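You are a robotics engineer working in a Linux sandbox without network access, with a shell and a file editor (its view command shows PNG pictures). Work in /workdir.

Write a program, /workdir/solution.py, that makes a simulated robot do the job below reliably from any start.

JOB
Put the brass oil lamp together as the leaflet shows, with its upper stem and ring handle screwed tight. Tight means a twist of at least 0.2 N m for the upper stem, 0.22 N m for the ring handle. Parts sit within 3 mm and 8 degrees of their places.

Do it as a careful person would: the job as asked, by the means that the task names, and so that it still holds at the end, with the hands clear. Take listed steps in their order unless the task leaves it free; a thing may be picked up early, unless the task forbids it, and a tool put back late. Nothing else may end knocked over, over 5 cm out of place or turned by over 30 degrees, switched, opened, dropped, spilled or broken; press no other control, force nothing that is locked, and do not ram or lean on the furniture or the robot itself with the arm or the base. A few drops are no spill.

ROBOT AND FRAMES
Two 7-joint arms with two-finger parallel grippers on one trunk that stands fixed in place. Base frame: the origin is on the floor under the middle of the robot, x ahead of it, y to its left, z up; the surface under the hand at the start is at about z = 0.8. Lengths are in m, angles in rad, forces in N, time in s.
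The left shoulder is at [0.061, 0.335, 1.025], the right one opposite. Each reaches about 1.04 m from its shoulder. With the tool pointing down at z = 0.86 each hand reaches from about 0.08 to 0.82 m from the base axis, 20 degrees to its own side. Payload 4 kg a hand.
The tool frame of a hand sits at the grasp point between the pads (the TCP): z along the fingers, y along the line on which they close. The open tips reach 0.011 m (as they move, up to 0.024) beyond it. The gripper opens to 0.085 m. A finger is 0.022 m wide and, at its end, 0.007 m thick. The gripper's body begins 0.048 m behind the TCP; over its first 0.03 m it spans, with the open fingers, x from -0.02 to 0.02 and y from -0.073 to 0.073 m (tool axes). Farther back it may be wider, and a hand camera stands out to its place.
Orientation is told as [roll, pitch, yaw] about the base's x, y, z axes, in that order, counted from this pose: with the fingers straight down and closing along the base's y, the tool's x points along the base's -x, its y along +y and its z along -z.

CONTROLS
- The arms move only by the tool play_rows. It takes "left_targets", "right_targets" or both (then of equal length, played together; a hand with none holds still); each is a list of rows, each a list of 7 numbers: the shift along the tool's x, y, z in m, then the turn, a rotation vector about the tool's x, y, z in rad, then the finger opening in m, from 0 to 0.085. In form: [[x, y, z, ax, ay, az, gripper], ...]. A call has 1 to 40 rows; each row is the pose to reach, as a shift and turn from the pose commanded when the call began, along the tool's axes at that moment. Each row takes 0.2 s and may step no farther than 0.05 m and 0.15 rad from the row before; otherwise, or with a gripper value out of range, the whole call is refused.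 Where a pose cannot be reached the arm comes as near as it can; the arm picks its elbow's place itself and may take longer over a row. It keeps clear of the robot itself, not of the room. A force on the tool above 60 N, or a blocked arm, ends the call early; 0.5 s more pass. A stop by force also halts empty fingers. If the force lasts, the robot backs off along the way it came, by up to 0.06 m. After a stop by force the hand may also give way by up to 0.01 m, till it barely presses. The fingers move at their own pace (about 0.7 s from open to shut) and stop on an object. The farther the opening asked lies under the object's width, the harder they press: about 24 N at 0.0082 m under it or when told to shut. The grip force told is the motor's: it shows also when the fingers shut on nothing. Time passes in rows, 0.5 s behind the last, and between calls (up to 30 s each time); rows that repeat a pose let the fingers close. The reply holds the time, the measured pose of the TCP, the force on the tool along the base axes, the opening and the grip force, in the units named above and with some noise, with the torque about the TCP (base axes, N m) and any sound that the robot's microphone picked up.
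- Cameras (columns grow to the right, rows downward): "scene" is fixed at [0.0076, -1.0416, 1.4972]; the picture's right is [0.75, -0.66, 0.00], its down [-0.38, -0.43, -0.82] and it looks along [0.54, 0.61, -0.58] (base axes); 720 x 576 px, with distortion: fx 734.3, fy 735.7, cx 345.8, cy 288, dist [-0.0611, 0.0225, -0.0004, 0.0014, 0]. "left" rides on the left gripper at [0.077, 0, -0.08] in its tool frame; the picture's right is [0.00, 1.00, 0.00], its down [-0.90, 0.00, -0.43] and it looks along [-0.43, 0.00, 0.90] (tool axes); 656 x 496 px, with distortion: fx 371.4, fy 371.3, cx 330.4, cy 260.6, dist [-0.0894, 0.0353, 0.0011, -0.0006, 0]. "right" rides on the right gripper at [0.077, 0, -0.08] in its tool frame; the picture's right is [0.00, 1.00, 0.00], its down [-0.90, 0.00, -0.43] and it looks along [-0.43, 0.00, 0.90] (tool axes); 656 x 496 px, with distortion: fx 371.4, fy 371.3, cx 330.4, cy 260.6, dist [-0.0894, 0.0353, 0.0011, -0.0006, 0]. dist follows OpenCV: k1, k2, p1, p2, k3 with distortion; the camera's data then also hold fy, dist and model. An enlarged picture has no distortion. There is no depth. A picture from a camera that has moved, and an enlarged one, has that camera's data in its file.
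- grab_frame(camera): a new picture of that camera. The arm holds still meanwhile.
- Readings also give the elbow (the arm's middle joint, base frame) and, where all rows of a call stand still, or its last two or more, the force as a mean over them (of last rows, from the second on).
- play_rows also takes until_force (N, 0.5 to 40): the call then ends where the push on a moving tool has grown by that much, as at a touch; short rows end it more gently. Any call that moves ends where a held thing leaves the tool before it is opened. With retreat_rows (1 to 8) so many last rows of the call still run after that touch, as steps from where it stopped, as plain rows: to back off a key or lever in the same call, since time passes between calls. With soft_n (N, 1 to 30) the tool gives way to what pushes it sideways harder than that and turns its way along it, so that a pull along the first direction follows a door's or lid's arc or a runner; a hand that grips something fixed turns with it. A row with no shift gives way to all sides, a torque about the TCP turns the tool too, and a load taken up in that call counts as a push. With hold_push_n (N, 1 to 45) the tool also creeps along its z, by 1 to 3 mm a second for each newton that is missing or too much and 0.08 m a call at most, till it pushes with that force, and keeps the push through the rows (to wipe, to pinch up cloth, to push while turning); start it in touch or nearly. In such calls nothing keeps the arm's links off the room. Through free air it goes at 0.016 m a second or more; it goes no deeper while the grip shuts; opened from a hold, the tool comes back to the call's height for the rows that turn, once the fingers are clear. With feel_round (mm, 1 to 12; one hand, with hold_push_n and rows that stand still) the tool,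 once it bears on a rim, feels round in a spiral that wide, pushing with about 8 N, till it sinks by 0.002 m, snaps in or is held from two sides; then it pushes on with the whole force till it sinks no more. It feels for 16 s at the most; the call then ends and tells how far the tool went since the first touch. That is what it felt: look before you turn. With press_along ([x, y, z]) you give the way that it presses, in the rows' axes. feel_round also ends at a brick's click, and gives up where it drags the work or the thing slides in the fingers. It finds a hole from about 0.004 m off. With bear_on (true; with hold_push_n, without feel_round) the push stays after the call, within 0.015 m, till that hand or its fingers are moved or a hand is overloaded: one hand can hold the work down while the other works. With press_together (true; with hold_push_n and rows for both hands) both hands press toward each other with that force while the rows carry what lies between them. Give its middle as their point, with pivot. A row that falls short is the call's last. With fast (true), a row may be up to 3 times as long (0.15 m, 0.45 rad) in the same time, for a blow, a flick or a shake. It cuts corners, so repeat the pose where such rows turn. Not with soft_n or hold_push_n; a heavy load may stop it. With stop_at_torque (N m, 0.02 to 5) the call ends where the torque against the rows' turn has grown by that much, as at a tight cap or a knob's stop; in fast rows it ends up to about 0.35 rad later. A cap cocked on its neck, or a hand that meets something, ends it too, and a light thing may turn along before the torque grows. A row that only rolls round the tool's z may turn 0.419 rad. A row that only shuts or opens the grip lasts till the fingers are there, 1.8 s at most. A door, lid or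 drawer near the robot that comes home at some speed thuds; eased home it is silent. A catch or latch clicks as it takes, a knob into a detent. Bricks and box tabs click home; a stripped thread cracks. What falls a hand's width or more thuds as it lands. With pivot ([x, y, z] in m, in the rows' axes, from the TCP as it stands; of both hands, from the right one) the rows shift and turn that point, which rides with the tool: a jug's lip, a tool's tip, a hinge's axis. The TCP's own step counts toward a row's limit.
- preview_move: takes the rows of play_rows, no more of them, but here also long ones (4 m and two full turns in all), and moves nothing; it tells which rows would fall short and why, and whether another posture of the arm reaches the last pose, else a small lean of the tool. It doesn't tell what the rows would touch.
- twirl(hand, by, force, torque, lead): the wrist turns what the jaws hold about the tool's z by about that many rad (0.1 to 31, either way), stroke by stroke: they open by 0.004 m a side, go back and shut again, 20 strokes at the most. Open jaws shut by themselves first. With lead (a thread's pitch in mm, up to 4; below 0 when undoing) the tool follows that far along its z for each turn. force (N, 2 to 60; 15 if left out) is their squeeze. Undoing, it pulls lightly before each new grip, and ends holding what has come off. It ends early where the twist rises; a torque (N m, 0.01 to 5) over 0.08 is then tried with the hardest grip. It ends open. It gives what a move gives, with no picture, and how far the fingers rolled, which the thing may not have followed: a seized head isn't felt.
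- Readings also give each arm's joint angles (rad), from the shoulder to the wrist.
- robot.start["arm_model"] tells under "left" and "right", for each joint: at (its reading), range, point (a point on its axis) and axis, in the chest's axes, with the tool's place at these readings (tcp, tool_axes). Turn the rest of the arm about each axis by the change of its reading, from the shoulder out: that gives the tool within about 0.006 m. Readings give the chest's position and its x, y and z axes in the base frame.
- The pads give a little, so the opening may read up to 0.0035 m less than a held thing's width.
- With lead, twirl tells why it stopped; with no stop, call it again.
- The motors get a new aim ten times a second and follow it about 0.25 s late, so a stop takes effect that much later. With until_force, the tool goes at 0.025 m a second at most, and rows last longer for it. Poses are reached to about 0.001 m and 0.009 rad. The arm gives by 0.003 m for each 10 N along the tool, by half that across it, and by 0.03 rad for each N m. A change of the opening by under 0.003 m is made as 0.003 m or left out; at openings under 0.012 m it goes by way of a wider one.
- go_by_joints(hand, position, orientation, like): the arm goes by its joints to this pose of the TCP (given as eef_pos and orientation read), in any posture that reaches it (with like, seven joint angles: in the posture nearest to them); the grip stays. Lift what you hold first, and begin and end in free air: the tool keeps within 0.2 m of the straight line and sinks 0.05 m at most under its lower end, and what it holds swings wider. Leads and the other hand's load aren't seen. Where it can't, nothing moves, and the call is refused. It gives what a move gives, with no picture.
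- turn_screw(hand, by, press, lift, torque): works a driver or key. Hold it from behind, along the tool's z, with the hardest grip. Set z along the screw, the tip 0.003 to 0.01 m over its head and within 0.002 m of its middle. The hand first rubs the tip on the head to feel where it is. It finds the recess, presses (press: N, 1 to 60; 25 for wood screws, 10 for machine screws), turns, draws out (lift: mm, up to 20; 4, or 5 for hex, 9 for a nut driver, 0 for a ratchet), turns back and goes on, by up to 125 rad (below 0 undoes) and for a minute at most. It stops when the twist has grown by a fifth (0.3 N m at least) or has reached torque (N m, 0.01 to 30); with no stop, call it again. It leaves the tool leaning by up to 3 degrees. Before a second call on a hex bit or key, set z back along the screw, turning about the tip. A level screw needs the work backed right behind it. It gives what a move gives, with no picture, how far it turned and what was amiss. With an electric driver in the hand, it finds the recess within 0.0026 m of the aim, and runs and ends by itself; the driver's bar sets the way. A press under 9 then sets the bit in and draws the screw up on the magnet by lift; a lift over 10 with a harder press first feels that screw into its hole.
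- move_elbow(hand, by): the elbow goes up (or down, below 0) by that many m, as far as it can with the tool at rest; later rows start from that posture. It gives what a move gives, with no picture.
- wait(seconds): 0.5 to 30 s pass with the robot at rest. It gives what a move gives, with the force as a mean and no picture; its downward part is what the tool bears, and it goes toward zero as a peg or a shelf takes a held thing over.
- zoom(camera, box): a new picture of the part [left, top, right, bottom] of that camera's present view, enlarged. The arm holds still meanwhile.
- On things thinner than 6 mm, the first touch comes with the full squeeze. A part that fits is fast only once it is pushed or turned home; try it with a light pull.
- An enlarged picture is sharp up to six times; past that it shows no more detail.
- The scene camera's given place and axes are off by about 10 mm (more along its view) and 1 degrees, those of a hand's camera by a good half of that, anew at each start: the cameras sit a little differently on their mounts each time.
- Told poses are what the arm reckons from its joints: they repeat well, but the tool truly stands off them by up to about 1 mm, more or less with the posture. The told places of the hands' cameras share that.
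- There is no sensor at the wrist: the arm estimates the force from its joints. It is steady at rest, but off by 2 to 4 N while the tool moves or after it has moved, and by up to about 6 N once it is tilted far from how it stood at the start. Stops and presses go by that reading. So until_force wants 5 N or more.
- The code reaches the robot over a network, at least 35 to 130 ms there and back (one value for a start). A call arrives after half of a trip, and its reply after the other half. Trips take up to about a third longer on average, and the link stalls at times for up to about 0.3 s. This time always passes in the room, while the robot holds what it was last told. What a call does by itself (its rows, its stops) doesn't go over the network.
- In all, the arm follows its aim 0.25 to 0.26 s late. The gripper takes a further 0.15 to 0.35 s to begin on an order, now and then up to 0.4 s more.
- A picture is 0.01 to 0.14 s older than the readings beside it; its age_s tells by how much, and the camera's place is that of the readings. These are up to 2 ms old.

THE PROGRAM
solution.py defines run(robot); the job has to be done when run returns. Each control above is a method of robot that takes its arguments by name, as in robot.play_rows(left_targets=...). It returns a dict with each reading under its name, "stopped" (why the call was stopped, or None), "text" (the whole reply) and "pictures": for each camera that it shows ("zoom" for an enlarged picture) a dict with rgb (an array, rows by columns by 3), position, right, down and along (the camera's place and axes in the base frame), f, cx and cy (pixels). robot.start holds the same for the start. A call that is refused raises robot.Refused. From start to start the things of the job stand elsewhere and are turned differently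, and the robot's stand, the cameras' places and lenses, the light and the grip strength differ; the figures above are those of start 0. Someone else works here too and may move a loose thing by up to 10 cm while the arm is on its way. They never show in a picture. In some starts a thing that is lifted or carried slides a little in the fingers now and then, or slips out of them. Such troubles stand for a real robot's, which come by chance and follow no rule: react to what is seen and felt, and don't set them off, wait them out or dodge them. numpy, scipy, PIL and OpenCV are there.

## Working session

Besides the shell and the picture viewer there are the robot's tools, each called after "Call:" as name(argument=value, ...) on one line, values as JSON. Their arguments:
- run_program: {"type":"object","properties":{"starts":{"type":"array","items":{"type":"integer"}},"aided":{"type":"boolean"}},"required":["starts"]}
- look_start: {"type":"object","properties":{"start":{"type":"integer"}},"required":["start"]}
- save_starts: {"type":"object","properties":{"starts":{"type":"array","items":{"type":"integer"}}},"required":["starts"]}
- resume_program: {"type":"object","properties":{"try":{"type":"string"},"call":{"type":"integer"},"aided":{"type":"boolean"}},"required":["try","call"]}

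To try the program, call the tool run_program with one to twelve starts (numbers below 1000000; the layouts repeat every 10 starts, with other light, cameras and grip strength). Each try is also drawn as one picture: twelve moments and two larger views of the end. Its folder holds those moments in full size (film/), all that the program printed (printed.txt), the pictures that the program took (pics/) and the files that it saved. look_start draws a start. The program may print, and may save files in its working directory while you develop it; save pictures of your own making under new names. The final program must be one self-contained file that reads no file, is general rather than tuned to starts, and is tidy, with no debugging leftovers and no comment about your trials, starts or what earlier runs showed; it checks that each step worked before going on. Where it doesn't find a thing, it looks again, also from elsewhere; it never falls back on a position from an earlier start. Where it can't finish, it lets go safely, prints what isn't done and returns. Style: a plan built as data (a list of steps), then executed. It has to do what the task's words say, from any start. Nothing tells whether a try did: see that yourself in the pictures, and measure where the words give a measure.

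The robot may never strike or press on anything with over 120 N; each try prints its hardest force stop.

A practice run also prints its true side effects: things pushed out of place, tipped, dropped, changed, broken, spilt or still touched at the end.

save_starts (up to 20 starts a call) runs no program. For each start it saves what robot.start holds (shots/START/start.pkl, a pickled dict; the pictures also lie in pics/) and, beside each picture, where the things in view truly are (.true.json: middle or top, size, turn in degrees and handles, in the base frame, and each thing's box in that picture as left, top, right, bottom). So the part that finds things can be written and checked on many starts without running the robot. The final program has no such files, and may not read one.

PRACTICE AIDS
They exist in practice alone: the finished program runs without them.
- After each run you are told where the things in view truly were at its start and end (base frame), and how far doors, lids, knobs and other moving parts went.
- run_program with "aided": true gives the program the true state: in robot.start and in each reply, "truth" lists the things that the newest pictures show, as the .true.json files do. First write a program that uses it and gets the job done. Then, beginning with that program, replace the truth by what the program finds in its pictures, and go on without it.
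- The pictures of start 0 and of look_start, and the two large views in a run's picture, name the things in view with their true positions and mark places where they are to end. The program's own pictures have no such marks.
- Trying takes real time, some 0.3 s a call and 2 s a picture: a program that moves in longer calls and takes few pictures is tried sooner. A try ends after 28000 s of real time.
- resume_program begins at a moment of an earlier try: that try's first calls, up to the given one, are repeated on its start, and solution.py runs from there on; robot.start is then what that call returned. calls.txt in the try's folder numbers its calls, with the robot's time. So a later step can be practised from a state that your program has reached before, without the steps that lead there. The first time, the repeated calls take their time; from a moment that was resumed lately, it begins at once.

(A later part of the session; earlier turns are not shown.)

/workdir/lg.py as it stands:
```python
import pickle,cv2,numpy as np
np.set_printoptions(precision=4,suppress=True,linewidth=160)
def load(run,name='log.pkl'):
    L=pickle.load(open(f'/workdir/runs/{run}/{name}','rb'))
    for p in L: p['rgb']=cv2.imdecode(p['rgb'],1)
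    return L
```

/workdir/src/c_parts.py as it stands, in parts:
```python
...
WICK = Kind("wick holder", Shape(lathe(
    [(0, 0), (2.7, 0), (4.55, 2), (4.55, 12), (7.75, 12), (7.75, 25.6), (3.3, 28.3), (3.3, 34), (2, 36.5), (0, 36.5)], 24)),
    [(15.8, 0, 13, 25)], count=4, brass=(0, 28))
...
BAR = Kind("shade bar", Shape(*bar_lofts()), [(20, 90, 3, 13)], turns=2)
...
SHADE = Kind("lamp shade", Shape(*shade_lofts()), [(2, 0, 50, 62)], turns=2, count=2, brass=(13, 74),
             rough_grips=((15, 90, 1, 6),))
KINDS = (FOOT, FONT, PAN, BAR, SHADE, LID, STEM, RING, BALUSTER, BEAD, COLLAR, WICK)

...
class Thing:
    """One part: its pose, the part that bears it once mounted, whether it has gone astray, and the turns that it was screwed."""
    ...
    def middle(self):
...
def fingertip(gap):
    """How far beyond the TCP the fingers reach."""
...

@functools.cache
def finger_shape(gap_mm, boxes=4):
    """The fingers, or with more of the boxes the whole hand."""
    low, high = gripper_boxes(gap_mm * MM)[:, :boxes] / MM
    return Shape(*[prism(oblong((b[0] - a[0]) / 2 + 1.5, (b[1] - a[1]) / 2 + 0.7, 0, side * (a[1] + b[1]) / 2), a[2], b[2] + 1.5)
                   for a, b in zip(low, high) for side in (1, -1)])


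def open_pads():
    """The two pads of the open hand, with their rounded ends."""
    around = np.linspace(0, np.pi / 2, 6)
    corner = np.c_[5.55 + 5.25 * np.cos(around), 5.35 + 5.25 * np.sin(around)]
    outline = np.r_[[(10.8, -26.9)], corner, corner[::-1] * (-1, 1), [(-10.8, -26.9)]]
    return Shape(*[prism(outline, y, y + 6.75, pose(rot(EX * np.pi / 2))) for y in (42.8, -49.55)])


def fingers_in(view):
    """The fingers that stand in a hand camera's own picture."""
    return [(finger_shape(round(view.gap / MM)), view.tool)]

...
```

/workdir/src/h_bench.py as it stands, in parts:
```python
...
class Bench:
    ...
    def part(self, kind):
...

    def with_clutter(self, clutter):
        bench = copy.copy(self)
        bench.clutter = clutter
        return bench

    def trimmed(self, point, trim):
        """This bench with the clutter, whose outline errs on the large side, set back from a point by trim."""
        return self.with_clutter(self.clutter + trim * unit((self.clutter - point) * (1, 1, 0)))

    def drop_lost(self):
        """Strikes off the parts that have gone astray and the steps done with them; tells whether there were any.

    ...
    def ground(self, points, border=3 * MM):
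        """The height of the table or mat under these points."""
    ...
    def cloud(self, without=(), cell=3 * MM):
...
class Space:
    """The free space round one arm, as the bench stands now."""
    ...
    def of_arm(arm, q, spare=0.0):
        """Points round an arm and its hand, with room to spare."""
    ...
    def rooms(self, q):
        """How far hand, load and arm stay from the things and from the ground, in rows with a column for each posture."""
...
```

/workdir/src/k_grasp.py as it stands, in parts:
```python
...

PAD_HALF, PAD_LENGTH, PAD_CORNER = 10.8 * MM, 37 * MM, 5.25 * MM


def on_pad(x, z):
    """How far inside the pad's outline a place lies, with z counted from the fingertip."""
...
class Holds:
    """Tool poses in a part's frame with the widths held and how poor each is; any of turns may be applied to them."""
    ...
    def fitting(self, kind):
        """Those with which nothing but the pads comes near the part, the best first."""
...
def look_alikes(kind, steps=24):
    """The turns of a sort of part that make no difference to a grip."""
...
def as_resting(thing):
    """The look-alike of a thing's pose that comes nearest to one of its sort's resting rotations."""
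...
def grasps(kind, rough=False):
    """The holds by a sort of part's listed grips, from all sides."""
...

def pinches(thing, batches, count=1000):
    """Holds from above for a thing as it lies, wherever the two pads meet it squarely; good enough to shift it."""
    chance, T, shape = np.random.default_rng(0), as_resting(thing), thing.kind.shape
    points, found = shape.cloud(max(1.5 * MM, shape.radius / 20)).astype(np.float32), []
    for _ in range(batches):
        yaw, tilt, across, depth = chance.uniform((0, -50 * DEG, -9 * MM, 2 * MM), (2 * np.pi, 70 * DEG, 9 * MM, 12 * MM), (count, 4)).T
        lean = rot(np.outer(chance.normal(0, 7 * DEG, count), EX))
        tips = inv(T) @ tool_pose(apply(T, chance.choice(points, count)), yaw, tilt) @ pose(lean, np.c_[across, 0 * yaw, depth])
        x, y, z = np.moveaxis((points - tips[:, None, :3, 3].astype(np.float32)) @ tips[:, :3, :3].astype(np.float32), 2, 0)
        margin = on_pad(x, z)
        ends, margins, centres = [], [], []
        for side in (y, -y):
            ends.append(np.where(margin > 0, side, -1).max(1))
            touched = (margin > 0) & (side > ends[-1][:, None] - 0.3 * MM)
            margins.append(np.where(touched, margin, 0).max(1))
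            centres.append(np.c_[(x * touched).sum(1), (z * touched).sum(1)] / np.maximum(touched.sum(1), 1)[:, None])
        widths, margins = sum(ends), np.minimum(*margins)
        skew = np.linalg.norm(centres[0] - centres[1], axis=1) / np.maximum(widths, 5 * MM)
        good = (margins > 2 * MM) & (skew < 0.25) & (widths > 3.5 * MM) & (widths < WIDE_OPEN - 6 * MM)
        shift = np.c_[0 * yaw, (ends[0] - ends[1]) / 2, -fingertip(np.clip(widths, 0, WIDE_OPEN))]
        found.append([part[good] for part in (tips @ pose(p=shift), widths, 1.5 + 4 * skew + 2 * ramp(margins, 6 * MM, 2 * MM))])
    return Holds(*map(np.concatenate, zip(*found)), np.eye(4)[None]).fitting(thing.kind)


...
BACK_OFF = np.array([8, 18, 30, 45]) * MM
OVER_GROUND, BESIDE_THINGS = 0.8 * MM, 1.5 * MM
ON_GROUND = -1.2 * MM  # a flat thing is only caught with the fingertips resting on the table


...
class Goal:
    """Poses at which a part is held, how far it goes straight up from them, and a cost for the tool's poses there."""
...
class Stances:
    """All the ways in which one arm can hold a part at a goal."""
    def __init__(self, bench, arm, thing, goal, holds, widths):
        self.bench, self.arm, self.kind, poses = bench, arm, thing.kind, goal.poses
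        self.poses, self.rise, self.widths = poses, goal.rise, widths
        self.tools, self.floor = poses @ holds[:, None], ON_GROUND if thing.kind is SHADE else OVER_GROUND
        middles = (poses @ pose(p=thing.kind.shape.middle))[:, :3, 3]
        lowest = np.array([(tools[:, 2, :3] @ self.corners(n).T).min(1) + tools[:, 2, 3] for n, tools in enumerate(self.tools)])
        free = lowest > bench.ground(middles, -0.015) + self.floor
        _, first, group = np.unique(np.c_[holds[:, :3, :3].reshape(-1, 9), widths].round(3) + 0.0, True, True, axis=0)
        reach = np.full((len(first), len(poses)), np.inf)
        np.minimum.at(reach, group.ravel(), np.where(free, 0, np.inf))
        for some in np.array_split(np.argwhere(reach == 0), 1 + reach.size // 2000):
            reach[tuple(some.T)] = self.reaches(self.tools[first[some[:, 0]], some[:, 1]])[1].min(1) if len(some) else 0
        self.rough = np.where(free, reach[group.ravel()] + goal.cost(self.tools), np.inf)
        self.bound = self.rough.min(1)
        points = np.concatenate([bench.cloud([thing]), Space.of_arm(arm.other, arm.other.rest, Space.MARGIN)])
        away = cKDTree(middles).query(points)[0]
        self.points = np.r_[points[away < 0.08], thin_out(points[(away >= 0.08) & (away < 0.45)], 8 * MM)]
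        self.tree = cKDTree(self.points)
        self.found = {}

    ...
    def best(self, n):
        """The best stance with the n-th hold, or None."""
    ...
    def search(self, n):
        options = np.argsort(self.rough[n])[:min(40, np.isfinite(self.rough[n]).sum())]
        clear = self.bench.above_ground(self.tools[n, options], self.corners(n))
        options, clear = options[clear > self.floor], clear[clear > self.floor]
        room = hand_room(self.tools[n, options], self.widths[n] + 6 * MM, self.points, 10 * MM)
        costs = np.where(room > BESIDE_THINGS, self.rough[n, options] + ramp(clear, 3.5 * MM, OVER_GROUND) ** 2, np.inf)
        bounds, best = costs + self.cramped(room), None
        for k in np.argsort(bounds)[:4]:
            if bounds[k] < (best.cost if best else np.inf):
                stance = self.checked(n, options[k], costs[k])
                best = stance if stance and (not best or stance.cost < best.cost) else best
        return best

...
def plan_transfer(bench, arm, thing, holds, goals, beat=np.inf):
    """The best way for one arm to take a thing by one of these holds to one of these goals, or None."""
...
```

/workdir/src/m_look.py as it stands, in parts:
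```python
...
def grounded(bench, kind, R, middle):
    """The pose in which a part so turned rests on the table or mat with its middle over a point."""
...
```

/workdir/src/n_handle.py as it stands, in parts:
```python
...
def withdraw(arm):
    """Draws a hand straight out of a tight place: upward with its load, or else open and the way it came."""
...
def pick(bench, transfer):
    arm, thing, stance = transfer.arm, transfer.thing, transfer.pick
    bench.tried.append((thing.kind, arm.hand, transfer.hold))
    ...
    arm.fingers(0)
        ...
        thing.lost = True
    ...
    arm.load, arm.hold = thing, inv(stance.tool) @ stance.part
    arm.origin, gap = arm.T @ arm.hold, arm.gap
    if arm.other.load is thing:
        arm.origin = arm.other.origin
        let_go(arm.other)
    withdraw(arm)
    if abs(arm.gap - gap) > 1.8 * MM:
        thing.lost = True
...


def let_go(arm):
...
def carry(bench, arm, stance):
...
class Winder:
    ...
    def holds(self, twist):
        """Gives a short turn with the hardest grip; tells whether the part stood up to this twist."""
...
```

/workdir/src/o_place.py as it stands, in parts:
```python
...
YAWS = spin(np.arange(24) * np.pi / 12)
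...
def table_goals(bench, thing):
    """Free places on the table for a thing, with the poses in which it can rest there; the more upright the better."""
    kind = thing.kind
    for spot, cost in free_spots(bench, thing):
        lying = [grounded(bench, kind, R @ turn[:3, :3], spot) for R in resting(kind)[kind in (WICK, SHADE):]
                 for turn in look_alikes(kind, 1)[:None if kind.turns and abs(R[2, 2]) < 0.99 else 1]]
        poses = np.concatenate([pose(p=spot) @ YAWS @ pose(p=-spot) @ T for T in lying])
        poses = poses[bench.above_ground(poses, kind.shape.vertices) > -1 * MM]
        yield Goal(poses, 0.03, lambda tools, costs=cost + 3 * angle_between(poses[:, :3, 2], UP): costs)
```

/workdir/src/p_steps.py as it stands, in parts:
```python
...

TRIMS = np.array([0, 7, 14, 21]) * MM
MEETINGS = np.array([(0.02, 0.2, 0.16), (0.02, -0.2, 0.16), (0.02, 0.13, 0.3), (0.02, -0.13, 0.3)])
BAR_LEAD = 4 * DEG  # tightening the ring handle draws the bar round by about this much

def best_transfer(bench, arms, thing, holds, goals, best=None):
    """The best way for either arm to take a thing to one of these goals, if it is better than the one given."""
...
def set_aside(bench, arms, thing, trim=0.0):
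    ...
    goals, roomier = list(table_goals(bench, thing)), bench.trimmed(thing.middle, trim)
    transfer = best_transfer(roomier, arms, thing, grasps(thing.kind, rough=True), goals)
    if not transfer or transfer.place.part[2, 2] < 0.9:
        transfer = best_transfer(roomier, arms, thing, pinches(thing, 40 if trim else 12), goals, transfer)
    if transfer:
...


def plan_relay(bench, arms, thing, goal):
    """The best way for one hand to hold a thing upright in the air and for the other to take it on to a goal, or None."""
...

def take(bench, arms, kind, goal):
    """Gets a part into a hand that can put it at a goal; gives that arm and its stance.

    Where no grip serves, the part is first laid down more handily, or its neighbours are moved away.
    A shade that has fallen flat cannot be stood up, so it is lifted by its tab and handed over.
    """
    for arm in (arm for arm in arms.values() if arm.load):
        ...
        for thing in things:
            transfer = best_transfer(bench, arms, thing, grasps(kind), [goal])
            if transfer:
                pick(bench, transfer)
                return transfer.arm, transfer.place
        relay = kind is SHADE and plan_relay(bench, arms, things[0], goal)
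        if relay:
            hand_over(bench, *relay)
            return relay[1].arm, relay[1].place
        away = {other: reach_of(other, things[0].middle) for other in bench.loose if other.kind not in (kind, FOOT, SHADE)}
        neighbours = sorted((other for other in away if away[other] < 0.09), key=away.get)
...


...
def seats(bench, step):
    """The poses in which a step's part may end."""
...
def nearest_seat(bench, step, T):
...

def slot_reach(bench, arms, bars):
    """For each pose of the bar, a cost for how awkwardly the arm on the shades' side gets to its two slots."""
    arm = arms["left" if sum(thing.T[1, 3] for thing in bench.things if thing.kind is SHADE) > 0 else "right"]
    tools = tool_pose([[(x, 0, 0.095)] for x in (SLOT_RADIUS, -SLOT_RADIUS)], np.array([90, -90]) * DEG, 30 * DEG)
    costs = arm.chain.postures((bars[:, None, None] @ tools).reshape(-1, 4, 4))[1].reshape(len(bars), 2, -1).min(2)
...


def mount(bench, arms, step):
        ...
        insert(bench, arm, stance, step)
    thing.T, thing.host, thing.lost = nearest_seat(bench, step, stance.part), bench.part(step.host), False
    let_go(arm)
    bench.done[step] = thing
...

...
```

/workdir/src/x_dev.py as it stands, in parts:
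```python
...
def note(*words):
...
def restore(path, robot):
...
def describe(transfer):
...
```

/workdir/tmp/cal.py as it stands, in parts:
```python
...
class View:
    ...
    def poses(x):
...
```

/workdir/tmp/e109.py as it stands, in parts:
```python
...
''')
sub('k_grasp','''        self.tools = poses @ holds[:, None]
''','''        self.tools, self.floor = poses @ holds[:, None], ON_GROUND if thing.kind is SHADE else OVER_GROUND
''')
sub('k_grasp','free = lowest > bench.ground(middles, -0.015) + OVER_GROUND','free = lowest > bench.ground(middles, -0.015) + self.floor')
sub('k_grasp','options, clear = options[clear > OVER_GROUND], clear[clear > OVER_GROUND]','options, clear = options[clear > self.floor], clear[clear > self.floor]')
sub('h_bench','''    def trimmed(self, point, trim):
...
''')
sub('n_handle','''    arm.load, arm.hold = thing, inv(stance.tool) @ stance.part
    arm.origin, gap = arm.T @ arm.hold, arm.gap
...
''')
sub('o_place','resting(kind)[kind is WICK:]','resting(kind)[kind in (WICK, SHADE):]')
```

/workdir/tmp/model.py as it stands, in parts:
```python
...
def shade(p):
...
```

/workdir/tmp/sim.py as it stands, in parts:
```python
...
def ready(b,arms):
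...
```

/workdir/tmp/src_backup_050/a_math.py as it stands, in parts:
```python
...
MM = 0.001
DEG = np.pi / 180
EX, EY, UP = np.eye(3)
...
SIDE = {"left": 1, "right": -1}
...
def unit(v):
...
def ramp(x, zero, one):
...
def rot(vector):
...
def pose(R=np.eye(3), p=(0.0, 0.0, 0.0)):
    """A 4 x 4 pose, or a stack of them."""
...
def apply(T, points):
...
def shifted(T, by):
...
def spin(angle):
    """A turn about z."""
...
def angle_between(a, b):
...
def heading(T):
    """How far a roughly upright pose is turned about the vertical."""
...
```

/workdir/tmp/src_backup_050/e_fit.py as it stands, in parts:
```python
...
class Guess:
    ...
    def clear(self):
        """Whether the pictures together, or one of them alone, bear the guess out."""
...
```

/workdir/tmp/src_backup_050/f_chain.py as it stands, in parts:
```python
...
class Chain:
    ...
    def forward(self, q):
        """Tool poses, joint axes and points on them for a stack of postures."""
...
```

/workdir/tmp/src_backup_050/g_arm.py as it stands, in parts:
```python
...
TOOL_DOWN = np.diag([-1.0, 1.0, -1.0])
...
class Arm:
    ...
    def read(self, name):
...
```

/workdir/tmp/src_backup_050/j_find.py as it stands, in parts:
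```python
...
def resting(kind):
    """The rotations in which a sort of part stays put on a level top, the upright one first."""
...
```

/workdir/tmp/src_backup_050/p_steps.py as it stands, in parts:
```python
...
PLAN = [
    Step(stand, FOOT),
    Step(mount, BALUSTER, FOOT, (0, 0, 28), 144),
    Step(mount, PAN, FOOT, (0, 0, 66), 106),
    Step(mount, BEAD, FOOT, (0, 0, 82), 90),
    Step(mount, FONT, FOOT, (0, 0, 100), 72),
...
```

```bash
cd /workdir && mkdir -p tmp/src_relay && cp src/*.py tmp/src_relay/ && cp tmp/src_backup_050/*.py src/ && python3 -m tmp.e108 && cat > tmp/e111.py <<'E'
from tmp.ed import *
sub('k_grasp','''OVER_GROUND, BESIDE_THINGS = 0.8 * MM, 1.5 * MM
''','''OVER_GROUND, BESIDE_THINGS = 0.8 * MM, 1.5 * MM
ON_GROUND = -2.2 * MM  # a flat thing is only caught with the fingertips resting on the table
''')
sub('k_grasp','''        self.tools = poses @ holds[:, None]
''','''        self.tools, self.floor = poses @ holds[:, None], ON_GROUND if thing.kind is SHADE else OVER_GROUND
''')
sub('k_grasp','free = lowest > bench.ground(middles, -0.015) + OVER_GROUND','free = lowest > bench.ground(middles, -0.015) + self.floor')
sub('k_grasp','options, clear = options[clear > OVER_GROUND], clear[clear > OVER_GROUND]','options, clear = options[clear > self.floor], clear[clear > self.floor]')
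sub('k_grasp','''def pinches(thing, batches, count=1000):
''','''@functools.cache
def edge_grasps():
    """The holds by the edges of a shade's leaf or tab with which the pads reach just past its faces."""
    rows = []
    for (width, height, cost), pitch, depth in itertools.product(SHADE_EDGES, range(-160, 161, 5), (2.4, 3.2, 4.2, 6)):
        R = TOOL_DOWN @ rot(pitch * DEG * EY)
        down = R[0] * np.sign(R[0, 2])
        lowest = (np.clip(4 * down[0], -1, 1) * (PAD_HALF - PAD_CORNER), 0, fingertip(width * MM) - PAD_CORNER) + PAD_CORNER * down
        rows.append((pose(R, height * MM * UP) @ pose(p=depth * MM * down - lowest), width * MM, cost + 8 / depth + 0.3 * abs(down[0])))
    return Holds(*map(np.array, zip(*rows)), look_alikes(SHADE)).fitting(SHADE)


def holds_on(thing, rough=False):
    """The holds that suit a part as it lies."""
    return edge_grasps() if thing.kind is SHADE and abs(thing.T[2, 2]) < 0.5 else grasps(thing.kind, rough)


def pinches(thing, batches, count=1000):
''')
sub('c_parts','''KINDS = (''','''SHADE_EDGES = ((53.4, 49.5, 0.8), (15, 3.5, 0.0))  # width, height and cost of the grips on a shade that has fallen flat
KINDS = (''')
sub('p_steps','grasps(thing.kind, rough=True), goals)','holds_on(thing, rough=True), goals)')
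sub('p_steps','thing, grasps(kind), [goal])','thing, holds_on(thing), [goal])')
sub('o_place','resting(kind)[kind is WICK:]','resting(kind)[kind in (WICK, SHADE):]')
sub('p_steps','''def slot_reach(bench, arms, bars):
    """For each pose of the bar, a cost for how awkwardly the arm on the shades' side gets to its two slots."""
    arm = arms["left" if sum(thing.T[1, 3] for thing in bench.things if thing.kind is SHADE) > 0 else "right"]
''','''def shade_hand(bench):
    return "left" if sum(thing.T[1, 3] for thing in bench.things if thing.kind is SHADE) > 0 else "right"


def far_slot_first(bench, T):
    """The look-alike of the bar's pose whose second slot faces the shades' arm, which can fill it even with a fallen shade."""
    return T if T[:2, 0] @ (1, -0.6 * SIDE[shade_hand(bench)]) > 0 else T @ spin(np.pi)


def slot_reach(bench, arms, bars):
    """For each pose of the bar, a cost for how awkwardly the arm on the shades' side gets to its two slots."""
    arm = arms[shade_hand(bench)]
''')
sub('p_steps','''    thing.T, thing.host, thing.lost = nearest_seat(bench, step, stance.part), bench.part(step.host), False
''','''    seat = nearest_seat(bench, step, stance.part)
    thing.T, thing.host, thing.lost = far_slot_first(bench, seat) if step.kind is BAR else seat, bench.part(step.host), False
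''')
E
python3 -m tmp.e111 && cat > tmp/t75.py <<'E'
"""planner-only: flat shade at random places, from s15 states"""
from tmp.sim import *
import tmp.sim as S
dev.Recorder=Sim;Sim.count=0
dev.note=lambda *w: LOG.append(' '.join(map(dev._fmt,w))) if w[0] in ('plan','SETBACK') else None
dev.ATTEMPTS=2
rng=np.random.default_rng(int(sys.argv[1]))
for s in sys.argv[3:]:
  for name in ('home','lamp'):
    f=glob.glob(f'runs/050_start{s}/state_*_s15.pkl')
    if not f: continue
    b,arms=ready(*restore(sorted(f)[-1],None))
    b.part(BAR).T=far_slot_first(b,b.part(BAR).T)
    t=[t for t in b.things if t.kind is SHADE and not t.host][rng.integers(2)];home=t.T[:3,3].copy()
    for _ in range(500):
        c=(home if name=='home' else b.spot)+np.r_[rng.normal(0,.05 if name=='home' else .12,2),0]
        T=grounded(b,SHADE,spin(rng.uniform(0,7))[:3,:3]@resting(SHADE)[1],c);P=apply(T,SHADE.shape.cloud(.003))
        if np.ptp(b.ground(P))==0 and b.ground(P)[0]>.79 and cKDTree(b.cloud([t])).query(P)[0].min()>.004 and P[:,2].min()<b.ground(P)[0]+.002: break
    t.T=T
    res,cpu=go(b,arms)
    print(s,name,(c/MM).round(),'yaw %.0f'%(np.arctan2(T[1,2],T[0,2])/DEG),res[:4],'cpu %.0f'%cpu,'setbacks',sum(l.startswith('SETB') for l in LOG),'moves',sum(l.startswith('plan') and 'None' not in l for l in LOG),[l for l in LOG if l.startswith('plan')][-1][16:] if res=='ok' else '',flush=True)
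    print(*['   '+l+'\n' for l in LOG if any(p in l for p in sys.argv[2].split('|'))],end='')
E
export OMP_NUM_THREADS=1 OPENBLAS_NUM_THREADS=1; (timeout 400 python3 -m tmp.t75 0 'XX' 80 82 85 88 > tmp/a.txt 2>&1 & timeout 400 python3 -m tmp.t75 1 'XX' 81 83 84 86 89 > tmp/b.txt 2>&1; wait); cat tmp/a.txt tmp/b.txt | cut -c1-190
```

```text
80 home [ 637. -220.  815.] yaw 58 FAIL cpu 39 setbacks 2 moves 14 
80 lamp [718. -47. 801.] yaw -84 ok cpu 9 setbacks 0 moves 4 2 1 left 6.15 w53 | tilt 21 az 120 camz -0.36 open 71 c 1.41 | tilt 70 az -32 camz 0.94 open 71 c 1.06
82 home [ 837. -195.  816.] yaw -60 FAIL cpu 34 setbacks 2 moves 16 
82 lamp [ 669. -304.  800.] yaw 72 FAIL cpu 45 setbacks 2 moves 17 
85 home [799. -61. 814.] yaw 135 FAIL cpu 70 setbacks 2 moves 1 
85 lamp [749.  43. 800.] yaw -156 ok cpu 3 setbacks 0 moves 2 2 1 right 8.30 w53 | tilt 51 az 24 camz 0.78 open 71 c 2.14 | tilt 40 az -17 camz -0.64 open 71 c 2.33
88 home [ 683. -216.  815.] yaw 142 ok cpu 2 setbacks 0 moves 2 2 1 right 5.64 w53 | tilt 16 az -38 camz -0.27 open 71 c 1.82 | tilt 75 az 104 camz 0.97 open 71 c 0.33
88 lamp [728. 100. 800.] yaw 36 FAIL cpu 74 setbacks 2 moves 1 
81 home [ 665. -316.  816.] yaw -155 ok cpu 3 setbacks 0 moves 2 2 1 right 6.28 w53 | tilt 41 az 25 camz -0.66 open 64 c 2.13 | tilt 50 az -1 camz 0.77 open 71 c 0.37
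81 lamp [ 893. -155.  800.] yaw -98 FAIL cpu 68 setbacks 2 moves 1 
83 home [ 781. -304.  815.] yaw -24 FAIL cpu 69 setbacks 2 moves 1 
83 lamp [645.  40. 800.] yaw -144 ok cpu 5 setbacks 0 moves 4 2 1 left 7.22 w53 | tilt 26 az 105 camz 0.44 open 71 c 1.72 | tilt 65 az -30 camz -0.91 open 71 c 1.80
84 home [ 894. -176.  816.] yaw 63 FAIL cpu 72 setbacks 2 moves 1 
84 lamp [ 674. -218.  801.] yaw 165 ok cpu 5 setbacks 0 moves 2 2 1 right 8.01 w53 | tilt 16 az -15 camz 0.27 open 71 c 1.21 | tilt 75 az -29 camz -0.97 open 71 c 3.31
86 home [ 839. -226.  816.] yaw 63 FAIL cpu 73 setbacks 2 moves 1 
86 lamp [709.  16. 800.] yaw -173 ok cpu 7 setbacks 0 moves 3 2 1 right 9.11 w53 | tilt 16 az -90 camz 0.27 open 71 c 2.21 | tilt 75 az -17 camz -0.97 open 71 c 3.39
89 home [ 780. -309.  815.] yaw 29 FAIL cpu 32 setbacks 2 moves 17 
89 lamp [666.  69. 800.] yaw 70 ok cpu 2 setbacks 0 moves 2 2 1 left 5.97 w53 | tilt 51 az -110 camz 0.78 open 71 c 1.68 | tilt 40 az -16 camz -0.64 open 71 c 0.50
```

```bash
cd /workdir && cat > tmp/t77.py <<'E'
from tmp.sim import *
dev.Recorder=Sim;Sim.count=0
H=edge_grasps();H=H[(H.widths>.03)]
pitch=np.round(np.degrees(np.arctan2(H.poses[:,0,2],-H.poses[:,2,2]))).astype(int)
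_,first=np.unique(pitch,return_index=True);H=H[first];pitch=pitch[first];print(pitch)
for s in sys.argv[1:]:
    b,arms=ready(*restore(sorted(glob.glob(f'runs/050_start{s}/state_*_s15.pkl'))[-1],None))
    b.part(BAR).T=far_slot_first(b,b.part(BAR).T)
    t=[t for t in b.things if t.kind is SHADE][0]
    print(s,b.spot.round(2),round(heading(b.part(BAR).T)/DEG))
    for step in PLAN[-3:-1]:
        for arm in arms.values():
            S=Stances(b,arm,t,Goal(seats(b,step),(step.depth+14)*MM,poor_sight),H.poses,H.widths)
            print('  ',step.seat[0],arm.hand[0],''.join('-' if np.isinf(S.bound[n]) else 'x' if not S.best(n) else str(min(9,int(S.best(n).cost))) for n in range(len(pitch))))
E
timeout 500 python3 -m tmp.t77 80 82 89 85 88 81
```

```text
[-160 -155 -150 -145 -140 -135 -130 -125 -120 -115 -110 -105 -100  -95  -90  -85  -80  -75  -70  -65  -60  -55  -50  -45  -40  -35  -30  -25  -20  -15  -10
   -5    0    5   10   15   20   25   30   35   40   45   50   55   60   65   70   75   80   85   90   95  100  105  110  115  120  125  130  135  140  145
  150  155  160]
80 [ 0.56 -0.09  0.8 ] -32
   58 l ------xxxxxxxxxxxxxxxxxx000000-----100000xxxxxxxxxxxxxxxxxx------
   58 r -------------xxxxxxxxxxx00000000000000000xxxxxxxxxxx-------------
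   -58 l ------------------10000000000000110000000000111------------------
   -58 r -------------------xxxxxxx1000000000xxxxxxxxxx-------------------
82 [ 0.59 -0.04  0.8 ] -43
   58 l ------xxxxxxxxxxxxxxxxxx000000-----000000xxxxxxxxxxxxxxxxxx------
   58 r ----------x--xxxxxxxxxxx1000000x-x0000001xxxxxxxxxxx--x----------
   -58 l ------111---------00000000000000000000000000111---------111------
   -58 r ----------------------xxxxx2110000xxxxxxxxx----------------------
89 [0.56 0.07 0.8 ] -16
   58 l ------xx---x----xxxxxxxx00000000-10000001xxxxxxxx----x---xx------
   58 r -----------xx-xxxxxxxxxx110011-----111011xxxxxxxxxx-xx-----------
   -58 l ---------------------10000000000000000000011---------------------
   -58 r ---------------------22211111111x11111111222---------------------
85 [0.56 0.1  0.8 ] -17
   58 l ------xxxx-------xxxxxxx00000000x00000001xxxxxxx-------xxxx------
   58 r -----------x--xxxxxxxxxx21111-------11112xxxxxxxxxx--x-----------
   -58 l ---------------------10000000000000000000011---------------------
   -58 r ---------------------2222221111x-x1111222223---------------------
88 [0.61 0.12 0.8 ] 104
   58 l ------xx1111100000000000000000000000111111111111111000001xx------
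   58 r ------xxxxxxxxxxxxxxxxxx1---------------2xxxxxxxxxxxxxxxxxx------
   -58 l ------xxxxxxxxxxxxxxxxxx00000000-11111111xxxxxxxxxxxxxxxxxx------
   -58 r ------xx111x1x000000000000x-----------x111111111111x00001xx------
81 [ 0.59 -0.03  0.8 ] -1
   58 l --------xxxxxxxxxxxxxxxx100000-----100001xxxxxxxxxxxxxxxx--------
   58 r ---------xxxxxxxxxxxxxxx1000000---0000001xxxxxxxxxxxxxxx---------
   -58 l --------------2221100000000000001000000000001112233--------------
   -58 r ---------------21110000000000000000000000000111222---------------
```

```bash
cd /workdir && cat > tmp/e112.py <<'E'
from tmp.ed import *
cut('k_grasp','''@functools.cache
def edge_grasps''','def holds_on','''@functools.cache
def edge_grasps():
    """The holds by a shade's edges with which the pads reach just past its faces."""
    rows = []
    for (width, height, turn, cost), pitch, depth in itertools.product(SHADE_EDGES, range(-160, 161, 5), (2.4, 3.2, 4.2, 6)):
        R = rot(turn * DEG * EX) @ TOOL_DOWN @ rot(pitch * DEG * EY)
        down = R[0] * np.sign(R[0, 2])
        lowest = (np.clip(4 * down[0], -1, 1) * (PAD_HALF - PAD_CORNER), 0, fingertip(width * MM) - PAD_CORNER) + PAD_CORNER * down
        rows.append((pose(R, height * MM * UP) @ pose(p=depth * MM * down - lowest), width * MM, cost + 8 / depth + 0.3 * abs(down[0])))
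    return Holds(*map(np.array, zip(*rows)), look_alikes(SHADE)).fitting(SHADE)


''')
cut('c_parts','SHADE_EDGES =','KINDS =','')
sub('k_grasp','''PAD_HALF, PAD_LENGTH, PAD_CORNER = 10.8 * MM, 37 * MM, 5.25 * MM
''','''PAD_HALF, PAD_LENGTH, PAD_CORNER = 10.8 * MM, 37 * MM, 5.25 * MM
# Grips on a shade that has fallen flat: width and height in mm, turn of the closing line from across it in degrees, cost.
SHADE_EDGES = ((15, 3.5, 0, 0.0), (53.4, 49.5, 0, 0.8), (72.5, 36.25, 90, 1.0), (72.5, 36.25, -90, 1.0))
''')
sub('o_place','''the more upright the better."""
    kind = thing.kind
''','''the more upright the better.

    A shade cannot stand by itself; it is best taken with its top toward the robot.
    """
    kind = thing.kind
    handy = unit((-1, 0.3 * np.sign(thing.middle[1]), 0)) if kind is SHADE else UP
''')
sub('o_place','angle_between(poses[:, :3, 2], UP)','angle_between(poses[:, :3, 2], handy)')
sub('p_steps','''    if not transfer or transfer.place.part[2, 2] < 0.9:
''','''    if thing.kind is not SHADE and (not transfer or transfer.place.part[2, 2] < 0.9):
''')
E
python3 -m tmp.e112; export OMP_NUM_THREADS=1 OPENBLAS_NUM_THREADS=1; (timeout 500 python3 -m tmp.t75 0 'XX' 80 82 85 88 > tmp/a.txt 2>&1 & timeout 500 python3 -m tmp.t75 1 'XX' 81 83 84 86 89 > tmp/b.txt 2>&1; wait); cat tmp/a.txt tmp/b.txt | cut -c1-190
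```

```text
80 home [ 637. -220.  815.] yaw 58 FAIL cpu 18 setbacks 2 moves 9 
80 lamp [718. -47. 801.] yaw -84 ok cpu 7 setbacks 0 moves 3 2 1 left 5.40 w53 | tilt 46 az 15 camz -0.72 open 71 c 1.48 | tilt 45 az -32 camz 0.71 open 71 c 0.25
82 home [ 837. -195.  816.] yaw -60 FAIL cpu 22 setbacks 2 moves 9 
82 lamp [ 669. -304.  800.] yaw 72 FAIL cpu 22 setbacks 2 moves 9 
85 home [799. -61. 814.] yaw 135 FAIL cpu 2 setbacks 2 moves 1 
85 lamp [749.  43. 800.] yaw -156 ok cpu 3 setbacks 0 moves 2 2 1 right 8.30 w53 | tilt 51 az 24 camz 0.78 open 71 c 2.14 | tilt 40 az -17 camz -0.64 open 71 c 2.33
88 home [ 683. -216.  815.] yaw 142 ok cpu 3 setbacks 0 moves 2 2 1 right 5.64 w53 | tilt 16 az -38 camz -0.27 open 71 c 1.82 | tilt 75 az 104 camz 0.97 open 71 c 0.33
88 lamp [728. 100. 800.] yaw 36 FAIL cpu 5 setbacks 2 moves 1 
81 home [ 665. -316.  816.] yaw -155 ok cpu 3 setbacks 0 moves 2 2 1 right 6.28 w53 | tilt 41 az 25 camz -0.66 open 64 c 2.13 | tilt 50 az -1 camz 0.77 open 71 c 0.37
81 lamp [ 893. -155.  800.] yaw -98 FAIL cpu 1 setbacks 2 moves 1 
83 home [ 781. -304.  815.] yaw -24 FAIL cpu 1 setbacks 2 moves 1 
83 lamp [645.  40. 800.] yaw -144 ok cpu 2 setbacks 0 moves 3 2 1 left 5.95 w53 | tilt 31 az -15 camz -0.51 open 71 c 1.62 | tilt 60 az -30 camz 0.87 open 71 c 0.75
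84 home [ 894. -176.  816.] yaw 63 FAIL cpu 1 setbacks 2 moves 1 
84 lamp [ 674. -218.  801.] yaw 165 ok cpu 5 setbacks 0 moves 2 2 1 right 8.01 w53 | tilt 16 az -15 camz 0.27 open 71 c 1.21 | tilt 75 az -29 camz -0.97 open 71 c 3.31
86 home [ 839. -226.  816.] yaw 63 FAIL cpu 2 setbacks 2 moves 1 
86 lamp [709.  16. 800.] yaw -173 ok cpu 10 setbacks 0 moves 3 2 1 left 5.61 w53 | tilt 46 az -15 camz -0.72 open 71 c 1.48 | tilt 45 az -17 camz 0.71 open 71 c 0.32
89 home [ 780. -309.  815.] yaw 29 ok cpu 5 setbacks 0 moves 3 2 1 right 8.85 w53 | tilt 41 az 15 camz 0.66 open 71 c 2.69 | tilt 50 az -16 camz -0.77 open 71 c 2.35
89 lamp [666.  69. 800.] yaw 70 ok cpu 2 setbacks 0 moves 2 2 1 left 5.97 w53 | tilt 51 az -110 camz 0.78 open 71 c 1.68 | tilt 40 az -16 camz -0.64 open 71 c 0.50
```

```bash
cd /workdir && cat > tmp/t76.py <<'E'
from tmp.sim import *
dev.Recorder=Sim;Sim.count=0
H=edge_grasps();print(np.unique((H.widths*1000).round(),return_counts=True))
for s,x,y,yaw in (('83',781,-304,-24),('84',894,-176,63),('86',839,-226,63),('85',799,-61,135),('88',728,100,36)):
    b,arms=ready(*restore(sorted(glob.glob(f'runs/050_start{s}/state_*_s15.pkl'))[-1],None))
    t=[t for t in b.things if t.kind is SHADE and not t.host][0]
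    R=resting(SHADE)[1];R=spin(yaw*DEG-np.arctan2(R[1,2],R[0,2]))[:3,:3]@R
    t.T=grounded(b,SHADE,R,np.array([x,y,0])*MM)
    print(s,(t.middle/MM).round(),[((T[:2,3]/MM).round().tolist(),(sh.high[:2]/MM).round().tolist()) for sh,T in b.mats],'clutter %.0f'%(cKDTree(b.clutter).query(t.middle)[0]/MM))
    arm=arms['right' if y<0 else 'left']
    S=Stances(b,arm,t,Goal(as_resting(t)@H.turns,.035),H.poses,H.widths)
    for w in np.unique(H.widths):
        k=np.nonzero((H.widths==w)&np.isfinite(S.bound))[0]
        print('   w%.0f'%(w/MM),len(k),sum(S.best(n) is not None for n in k))
E
timeout 500 python3 -m tmp.t76
```

```text
(array([15., 53., 72.]), array([134, 260, 520]))
83 [ 781. -304.  802.] [([615.0, -235.0], [120.0, 120.0]), ([615.0, 219.0], [126.0, 120.0])] clutter 9
   w15 29 0
   w53 44 0
   w72 72 0
84 [ 894. -176.  802.] [([665.0, -285.0], [120.0, 120.0]), ([665.0, 170.0], [120.0, 125.0])] clutter 24
   w15 17 0
   w53 6 0
   w72 32 0
86 [ 839. -226.  802.] [([663.0, -185.0], [120.0, 120.0]), ([665.0, 269.0], [126.0, 120.0])] clutter 9
   w15 29 0
   w53 24 0
   w72 56 0
85 [799. -61. 802.] [([614.0, -135.0], [120.0, 120.0]), ([614.0, 319.0], [124.0, 119.0])] clutter 11
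   w15 11 0
   w53 15 0
   w72 64 0
88 [728. 100. 802.] [([653.0, 315.0], [127.0, 121.0]), ([664.0, -135.0], [120.0, 120.0])] clutter 126
   w15 31 0
   w53 44 0
   w72 80 0
```

```bash
cd /workdir && cat > tmp/e113.py <<'E'
from tmp.ed import *
cut('p_steps','def far_slot_first','def slot_reach','''def far_slot_first(bench, T):
    """The look-alike of the bar's pose that has its second slot on the shades' side, where it is easier to fill."""
    return T if T[1, 0] * SIDE[shade_hand(bench)] < 0 else T @ spin(np.pi)


''')
E
python3 -m tmp.e113; sed -i 's/and P\[:,2\].min()<b.ground(P)\[0\]+.002: break/and P[:,2].min()<b.ground(P)[0]+.002 and cKDTree(b.clutter).query(P)[0].min()>.02: break/' tmp/t75.py; export OMP_NUM_THREADS=1 OPENBLAS_NUM_THREADS=1; (timeout 500 python3 -m tmp.t75 0 'XX' 80 82 85 88 > tmp/a.txt 2>&1 & timeout 500 python3 -m tmp.t75 1 'XX' 81 83 84 86 89 > tmp/b.txt 2>&1; wait); cat tmp/a.txt tmp/b.txt | cut -c1-170
```

```text
80 home [ 637. -220.  815.] yaw 58 ok cpu 20 setbacks 1 moves 9 2 1 right 7.37 w53 | tilt 51 az 45 camz 0.78 open 71 c 2.36 | tilt 40 az -32 camz -0.64 open 71 c 1.22
80 lamp [718. -47. 801.] yaw -84 ok cpu 35 setbacks 1 moves 3 2 1 right 6.14 w53 | tilt 56 az 15 camz 0.83 open 71 c 1.77 | tilt 35 az -32 camz -0.57 open 71 c 0.52
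82 home [ 655. -176.  816.] yaw -34 ok cpu 14 setbacks 0 moves 4 2 1 right 7.09 w53 | tilt 56 az 45 camz 0.83 open 71 c 2.25 | tilt 35 az -43 camz -0.57 open 71 c 0.97
82 lamp [723. -75. 800.] yaw -70 FAIL cpu 15 setbacks 2 moves 9 
85 home [706.  45. 814.] yaw 9 FAIL cpu 23 setbacks 2 moves 9 
85 lamp [715.  54. 800.] yaw -174 ok cpu 17 setbacks 0 moves 3 2 1 left 6.28 w53 | tilt 56 az -15 camz 0.83 open 71 c 1.71 | tilt 35 az -17 camz -0.57 open 71 c 0.72
88 home [649. -48. 815.] yaw -23 ok cpu 3 setbacks 0 moves 2 2 1 right 6.64 w53 | tilt 6 az 157 camz -0.10 open 71 c 1.82 | tilt 85 az 104 camz 1.00 open 71 c 0.46
88 lamp [732. 141. 800.] yaw -146 FAIL cpu 4 setbacks 2 moves 1 
81 home [ 665. -316.  816.] yaw -155 ok cpu 5 setbacks 0 moves 2 2 1 right 8.17 w53 | tilt 56 az 25 camz 0.83 open 71 c 2.51 | tilt 35 az -1 camz -0.57 open 71 c 1.03
81 lamp [671.  45. 800.] yaw -144 FAIL cpu 30 setbacks 2 moves 9 
83 home [ 654. -149.  815.] yaw -170 FAIL cpu 31 setbacks 2 moves 9 
83 lamp [655. -24. 800.] yaw -69 FAIL cpu 55 setbacks 2 moves 9 
84 home [ 667. -225.  816.] yaw 77 FAIL cpu 15 setbacks 2 moves 9 
84 lamp [744. -88. 801.] yaw 143 ok cpu 27 setbacks 1 moves 4 2 1 left 7.15 w53 | tilt 51 az 0 camz 0.78 open 71 c 1.52 | tilt 40 az -29 camz -0.64 open 71 c 1.33
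86 home [ 682. -107.  816.] yaw -159 ok cpu 3 setbacks 0 moves 2 2 1 right 7.00 w53 | tilt 56 az 21 camz 0.83 open 71 c 1.73 | tilt 35 az -17 camz -0.57 open 71 c 1.40
86 lamp [793.  23. 800.] yaw -139 ok cpu 3 setbacks 0 moves 2 2 1 right 7.02 w53 | tilt 56 az 41 camz 0.83 open 71 c 1.82 | tilt 35 az -17 camz -0.57 open 71 c 1.39
89 home [675. -14. 815.] yaw -25 FAIL cpu 27 setbacks 2 moves 9 
89 lamp [669.  11. 800.] yaw -155 ok cpu 12 setbacks 0 moves 3 2 1 left 6.08 w53 | tilt 56 az -15 camz 0.83 open 71 c 1.79 | tilt 35 az -16 camz -0.57 open 71 c 0.47
```

```bash
cd /workdir && cat > tmp/t77.py <<'E'
from tmp.sim import *
dev.Recorder=Sim;Sim.count=0
H=grasps(SHADE)
pitch=np.round(np.degrees(np.arctan2(H.poses[:,1,2],-H.poses[:,2,2]))).astype(int)
_,first=np.unique(pitch,return_index=True);first=first[::2];H=H[first];pitch=pitch[first];print(pitch)
for s in sys.argv[1:]:
    b,arms=ready(*restore(sorted(glob.glob(f'runs/050_start{s}/state_*_s15.pkl'))[-1],None))
    b.part(BAR).T=far_slot_first(b,b.part(BAR).T)
    t=[t for t in b.things if t.kind is SHADE][0]
    o='%s %s %4d'%(s,b.spot[:2].round(2),round(heading(b.part(BAR).T)/DEG))
    for step in PLAN[-3:-1]:
        for arm in [arms['left']]:
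            S=Stances(b,arm,t,Goal(seats(b,step),(step.depth+14)*MM,poor_sight),H.poses,H.widths)
            o+='  %d %s '%(step.seat[0],arm.hand[0])+''.join('-' if np.isinf(S.bound[n]) else 'x' if not S.best(n) else str(min(9,int(S.best(n).cost))) for n in range(len(pitch)))
    print(o)
E
timeout 500 python3 -m tmp.t77 80 81 82 83 84 85 86 88 89
```

```text
[-120 -110 -100  -90  -80  -70  -60  -50  -40  -30  -20  -10    0   10   20   30   40   50   60   70   80   90  100  110  120  130  140  150  160  170  180]
80 [ 0.56 -0.09]  148  58 l 100011111100x000000000011x-----  -58 l -------------------------------
81 [ 0.59 -0.03]  179  58 l 1001111111111000000000011x-----  -58 l x001111111-----000000001xx-----
82 [ 0.59 -0.04]  137  58 l x-------211111112-------xx-----  -58 l -------------------------------
83 [ 0.56 -0.04]  150  58 l 1000111111000000000000011x-----  -58 l x111-----------------111xx-----
84 [ 0.61 -0.09]  151  58 l 1100111111x---x0000000011x-----  -58 l -------------------------------
85 [0.56 0.1 ]  163  58 l 1111111111100000000000111x-----  -58 l 111111111111x000000000111x-----
86 [0.61 0.07]  163  58 l 1111111111100000000000112x-----  -58 l 1111122x---------x1000112x-----
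88 [0.61 0.12]  104  58 l ---2110000000000000001---------  -58 l --32xxxxxx00-0000011xxx--------
89 [0.56 0.07]  164  58 l 1101111111100000000000111x-----  -58 l 11111111111x-x00000000111x-----
```

```bash
cd /workdir && cat > tmp/e114.py <<'E'
from tmp.ed import *
cut('o_place','''the more upright the better.

    A shade''','''    for spot, cost in free_spots''','''the more upright the better."""
    kind = thing.kind
''')
sub('o_place','angle_between(poses[:, :3, 2], handy)','angle_between(poses[:, :3, 2], UP)')
cut('k_grasp','def holds_on','def pinches','')
sub('p_steps','thing, holds_on(thing), [goal])','thing, grasps(kind), [goal])')
sub('p_steps','''    transfer = best_transfer(roomier, arms, thing, holds_on(thing, rough=True), goals)
''','''    transfer = best_transfer(roomier, arms, thing, edge_grasps() if thing.kind is SHADE else grasps(thing.kind, rough=True), goals)
''')
cut('p_steps','def far_slot_first','def slot_reach','''def far_slot_first(bench, T):
    """The look-alike of the bar's pose that has its second slot away from the shades' side, where either hand can fill it."""
    return T if T[1, 0] * SIDE[shade_hand(bench)] > 0 else T @ spin(np.pi)


''')
sub('h_bench','''    def trimmed(self, point, trim):
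        """This bench with the clutter, whose outline errs on the large side, set back from a point by trim."""
        bench = copy.copy(self)
        bench.clutter = self.clutter + trim * unit((self.clutter - point) * (1, 1, 0))
        return bench
''','''    def with_clutter(self, clutter):
        bench = copy.copy(self)
        bench.clutter = clutter
        return bench

    def trimmed(self, point, trim):
        """This bench with the clutter, whose outline errs on the large side, set back from a point by trim."""
        return self.with_clutter(self.clutter + trim * unit((self.clutter - point) * (1, 1, 0)))
''')
sub('n_handle','''    arm.origin, gap = arm.T @ arm.hold, arm.gap
    withdraw(arm)
''','''    arm.origin, gap = arm.T @ arm.hold, arm.gap
    if arm.other.load is thing:
        arm.origin = arm.other.origin
        let_go(arm.other)
    withdraw(arm)
''')
sub('p_steps','''def take(bench, arms, kind, goal):
''','''def plan_relay(bench, arms, shade, goal):
    """The best way for one hand to hold up a shade by its tab and for the other to take it on to a goal, or None."""
    by_tab, relays = edge_grasps()[edge_grasps().widths < 20 * MM], []
    for giver, meeting in itertools.product(arms.values(), bench.spot + MEETINGS):
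        first = plan_transfer(bench, giver, shade, by_tab, [Goal(shifted(YAWS, meeting), 0.0, lambda tools: out_of_the_way(tools, giver))])
        if first:
            crowded = bench.with_clutter(np.r_[bench.clutter, Space.of_arm(giver, first.place.q_above, -0.01)])
            second = plan_transfer(crowded, giver.other, Thing(SHADE, first.place.part), grasps(SHADE), [goal])
            note("relay", meeting - bench.spot, describe(first), "||", describe(second))  # dev
            relays += [(first, replace(second, thing=shade))] if second else []
    return min(relays, key=lambda relay: relay[0].cost + relay[1].cost, default=None)


def out_of_the_way(tools, arm):
    """A cost for tool poses in which a hand does not keep low and to its own side of what it holds."""
    return 2 * ramp(tools[..., 2, 2], 0, -0.7) + 1.5 * ramp(tools[..., 1, 2] * SIDE[arm.hand], -0.7, 0.3)


def hand_over(bench, first, second):
    pick(bench, first)
    carry(bench, first.arm, first.place)
    first.arm.stance = first.place
    pick(bench, second)


def take(bench, arms, kind, goal):
''')
sub('p_steps','''    Where no grip serves, the part is first laid down more handily, or its neighbours are moved away.
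''','''    Where no grip serves, the part is first laid down more handily, or its neighbours are moved away.
    A shade that has fallen flat cannot be stood up, so it is handed over.
''')
sub('p_steps','''                return transfer.arm, transfer.place
        away =''','''                return transfer.arm, transfer.place
        relay = kind is SHADE and plan_relay(bench, arms, things[0], goal)
        if relay:
            hand_over(bench, *relay)
            return relay[1].arm, relay[1].place
        away =''')
sub('p_steps','''TRIMS = np.array([0, 7, 14, 21]) * MM
''','''TRIMS = np.array([0, 7, 14, 21]) * MM
MEETINGS = np.array([(0.0, y, z) for y in (0.2, -0.2) for z in (0.14, 0.26)])
''')
E
python3 -m tmp.e114; sed -i "s/\[l for l in LOG if l.startswith('plan')\]\[-1\]\[16:\] if res=='ok' else ''/'relays',sum(l.startswith('relay') and 'None' not in l for l in LOG),sum(l.startswith('relay') for l in LOG)/; s/('plan','SETBACK')/('plan','SETBACK','relay')/" tmp/t75.py; export OMP_NUM_THREADS=1 OPENBLAS_NUM_THREADS=1; (timeout 500 python3 -m tmp.t75 0 'SETB' 80 82 85 88 > tmp/a.txt 2>&1 & timeout 500 python3 -m tmp.t75 1 'SETB' 81 83 84 86 89 > tmp/b.txt 2>&1; wait); cat tmp/a.txt tmp/b.txt | cut -c1-170
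```

```text
80 home [ 637. -220.  815.] yaw 58 ok cpu 44 setbacks 1 moves 1 relays 2 8
   SETBACK mount the lamp shade there is no free way for the arm
80 lamp [718. -47. 801.] yaw -84 FAIL cpu 64 setbacks 2 moves 1 relays 3 6
   SETBACK mount the lamp shade there is no free way for the arm
    SETBACK mount the lamp shade there is no free way for the arm
82 home [ 655. -176.  816.] yaw -34 FAIL cpu 57 setbacks 2 moves 1 relays 1 4
   SETBACK mount the lamp shade there is no free way for the arm
    SETBACK mount the lamp shade there is no free way for the arm
82 lamp [723. -75. 800.] yaw -70 FAIL cpu 21 setbacks 2 moves 9 relays 0 4
   SETBACK mount the lamp shade there is no way to bring the lamp shade to its place
    SETBACK mount the lamp shade there is no way to bring the lamp shade to its place
85 home [706.  45. 814.] yaw 9 ok cpu 25 setbacks 0 moves 2 relays 3 8
85 lamp [715.  54. 800.] yaw -174 ok cpu 19 setbacks 0 moves 1 relays 3 8
88 home [649. -48. 815.] yaw -23 ok cpu 60 setbacks 0 moves 2 relays 4 8
88 lamp [732. 141. 800.] yaw -146 FAIL cpu 4 setbacks 2 moves 1 relays 0 0
   SETBACK mount the lamp shade there is no way to bring the lamp shade to its place
    SETBACK mount the lamp shade there is no way to bring the lamp shade to its place
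81 home [ 665. -316.  816.] yaw -155 ok cpu 64 setbacks 1 moves 1 relays 5 8
   SETBACK mount the lamp shade there is no free way for the arm
81 lamp [671.  45. 800.] yaw -144 FAIL cpu 83 setbacks 2 moves 2 relays 1 4
   SETBACK mount the lamp shade there is no free way for the arm
    SETBACK mount the lamp shade there is no free way for the arm
83 home [ 654. -149.  815.] yaw -170 ok cpu 24 setbacks 0 moves 2 relays 1 4
83 lamp [655. -24. 800.] yaw -69 ok cpu 30 setbacks 0 moves 2 relays 3 8
84 home [ 667. -225.  816.] yaw 77 ok cpu 27 setbacks 0 moves 1 relays 2 4
84 lamp [744. -88. 801.] yaw 143 FAIL cpu 5 setbacks 2 moves 1 relays 0 0
   SETBACK mount the lamp shade there is no way to bring the lamp shade to its place
    SETBACK mount the lamp shade there is no way to bring the lamp shade to its place
86 home [ 682. -107.  816.] yaw -159 ok cpu 32 setbacks 0 moves 1 relays 3 4
86 lamp [793.  23. 800.] yaw -139 FAIL cpu 81 setbacks 2 moves 2 relays 2 12
   SETBACK mount the lamp shade there is no free way for the arm
    SETBACK mount the lamp shade there is no free way for the arm
89 home [675. -14. 815.] yaw -25 FAIL cpu 89 setbacks 2 moves 1 relays 1 4
   SETBACK mount the lamp shade there is no free way for the arm
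    SETBACK mount the lamp shade there is no free way for the arm
89 lamp [669.  11. 800.] yaw -155 ok cpu 34 setbacks 0 moves 1 relays 6 8
```

```bash
cd /workdir && cat > tmp/t78.py <<'E'
import sys,traceback
import dev
from dev import *
orig=Space.route
def route(self,start,goal):
    r=orig(self,start,goal)
    if r is None:
        print('   NOWAY',self.arm.hand,'load',bool(self.arm.load),'other load',bool(self.arm.other.load),[f.name for f in traceback.extract_stack()[-6:-2]],(self.rooms(np.array([start,goal])).T/MM).round().tolist(),(self.arm.chain.forward(np.array([start,goal]))[0][:,:3,3]/MM).round().tolist(),(self.arm.other.T[:3,3]/MM).round(),flush=True)
    return r
Space.route=route
exec(open('tmp/t75.py').read())
E
export OMP_NUM_THREADS=1 OPENBLAS_NUM_THREADS=1; (timeout 300 python3 -m tmp.t78 0 'XX' 80 82 > tmp/a.txt 2>&1 & timeout 300 python3 -m tmp.t78 1 'XX' 81 > tmp/b.txt 2>&1; wait); cat tmp/a.txt tmp/b.txt | cut -c1-290
```

```text
80 home [ 637. -220.  815.] yaw 58 ok cpu 47 setbacks 1 moves 1 relays 2 8
80 lamp [718. -47. 801.] yaw -84 FAIL cpu 59 setbacks 2 moves 1 relays 3 6
82 home [ 655. -176.  816.] yaw -34 FAIL cpu 51 setbacks 2 moves 1 relays 1 4
82 lamp [723. -75. 800.] yaw -70 FAIL cpu 19 setbacks 2 moves 9 relays 0 4
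81 home [ 665. -316.  816.] yaw -155 ok cpu 66 setbacks 1 moves 1 relays 5 8
81 lamp [671.  45. 800.] yaw -144 FAIL cpu 75 setbacks 2 moves 2 relays 1 4
```

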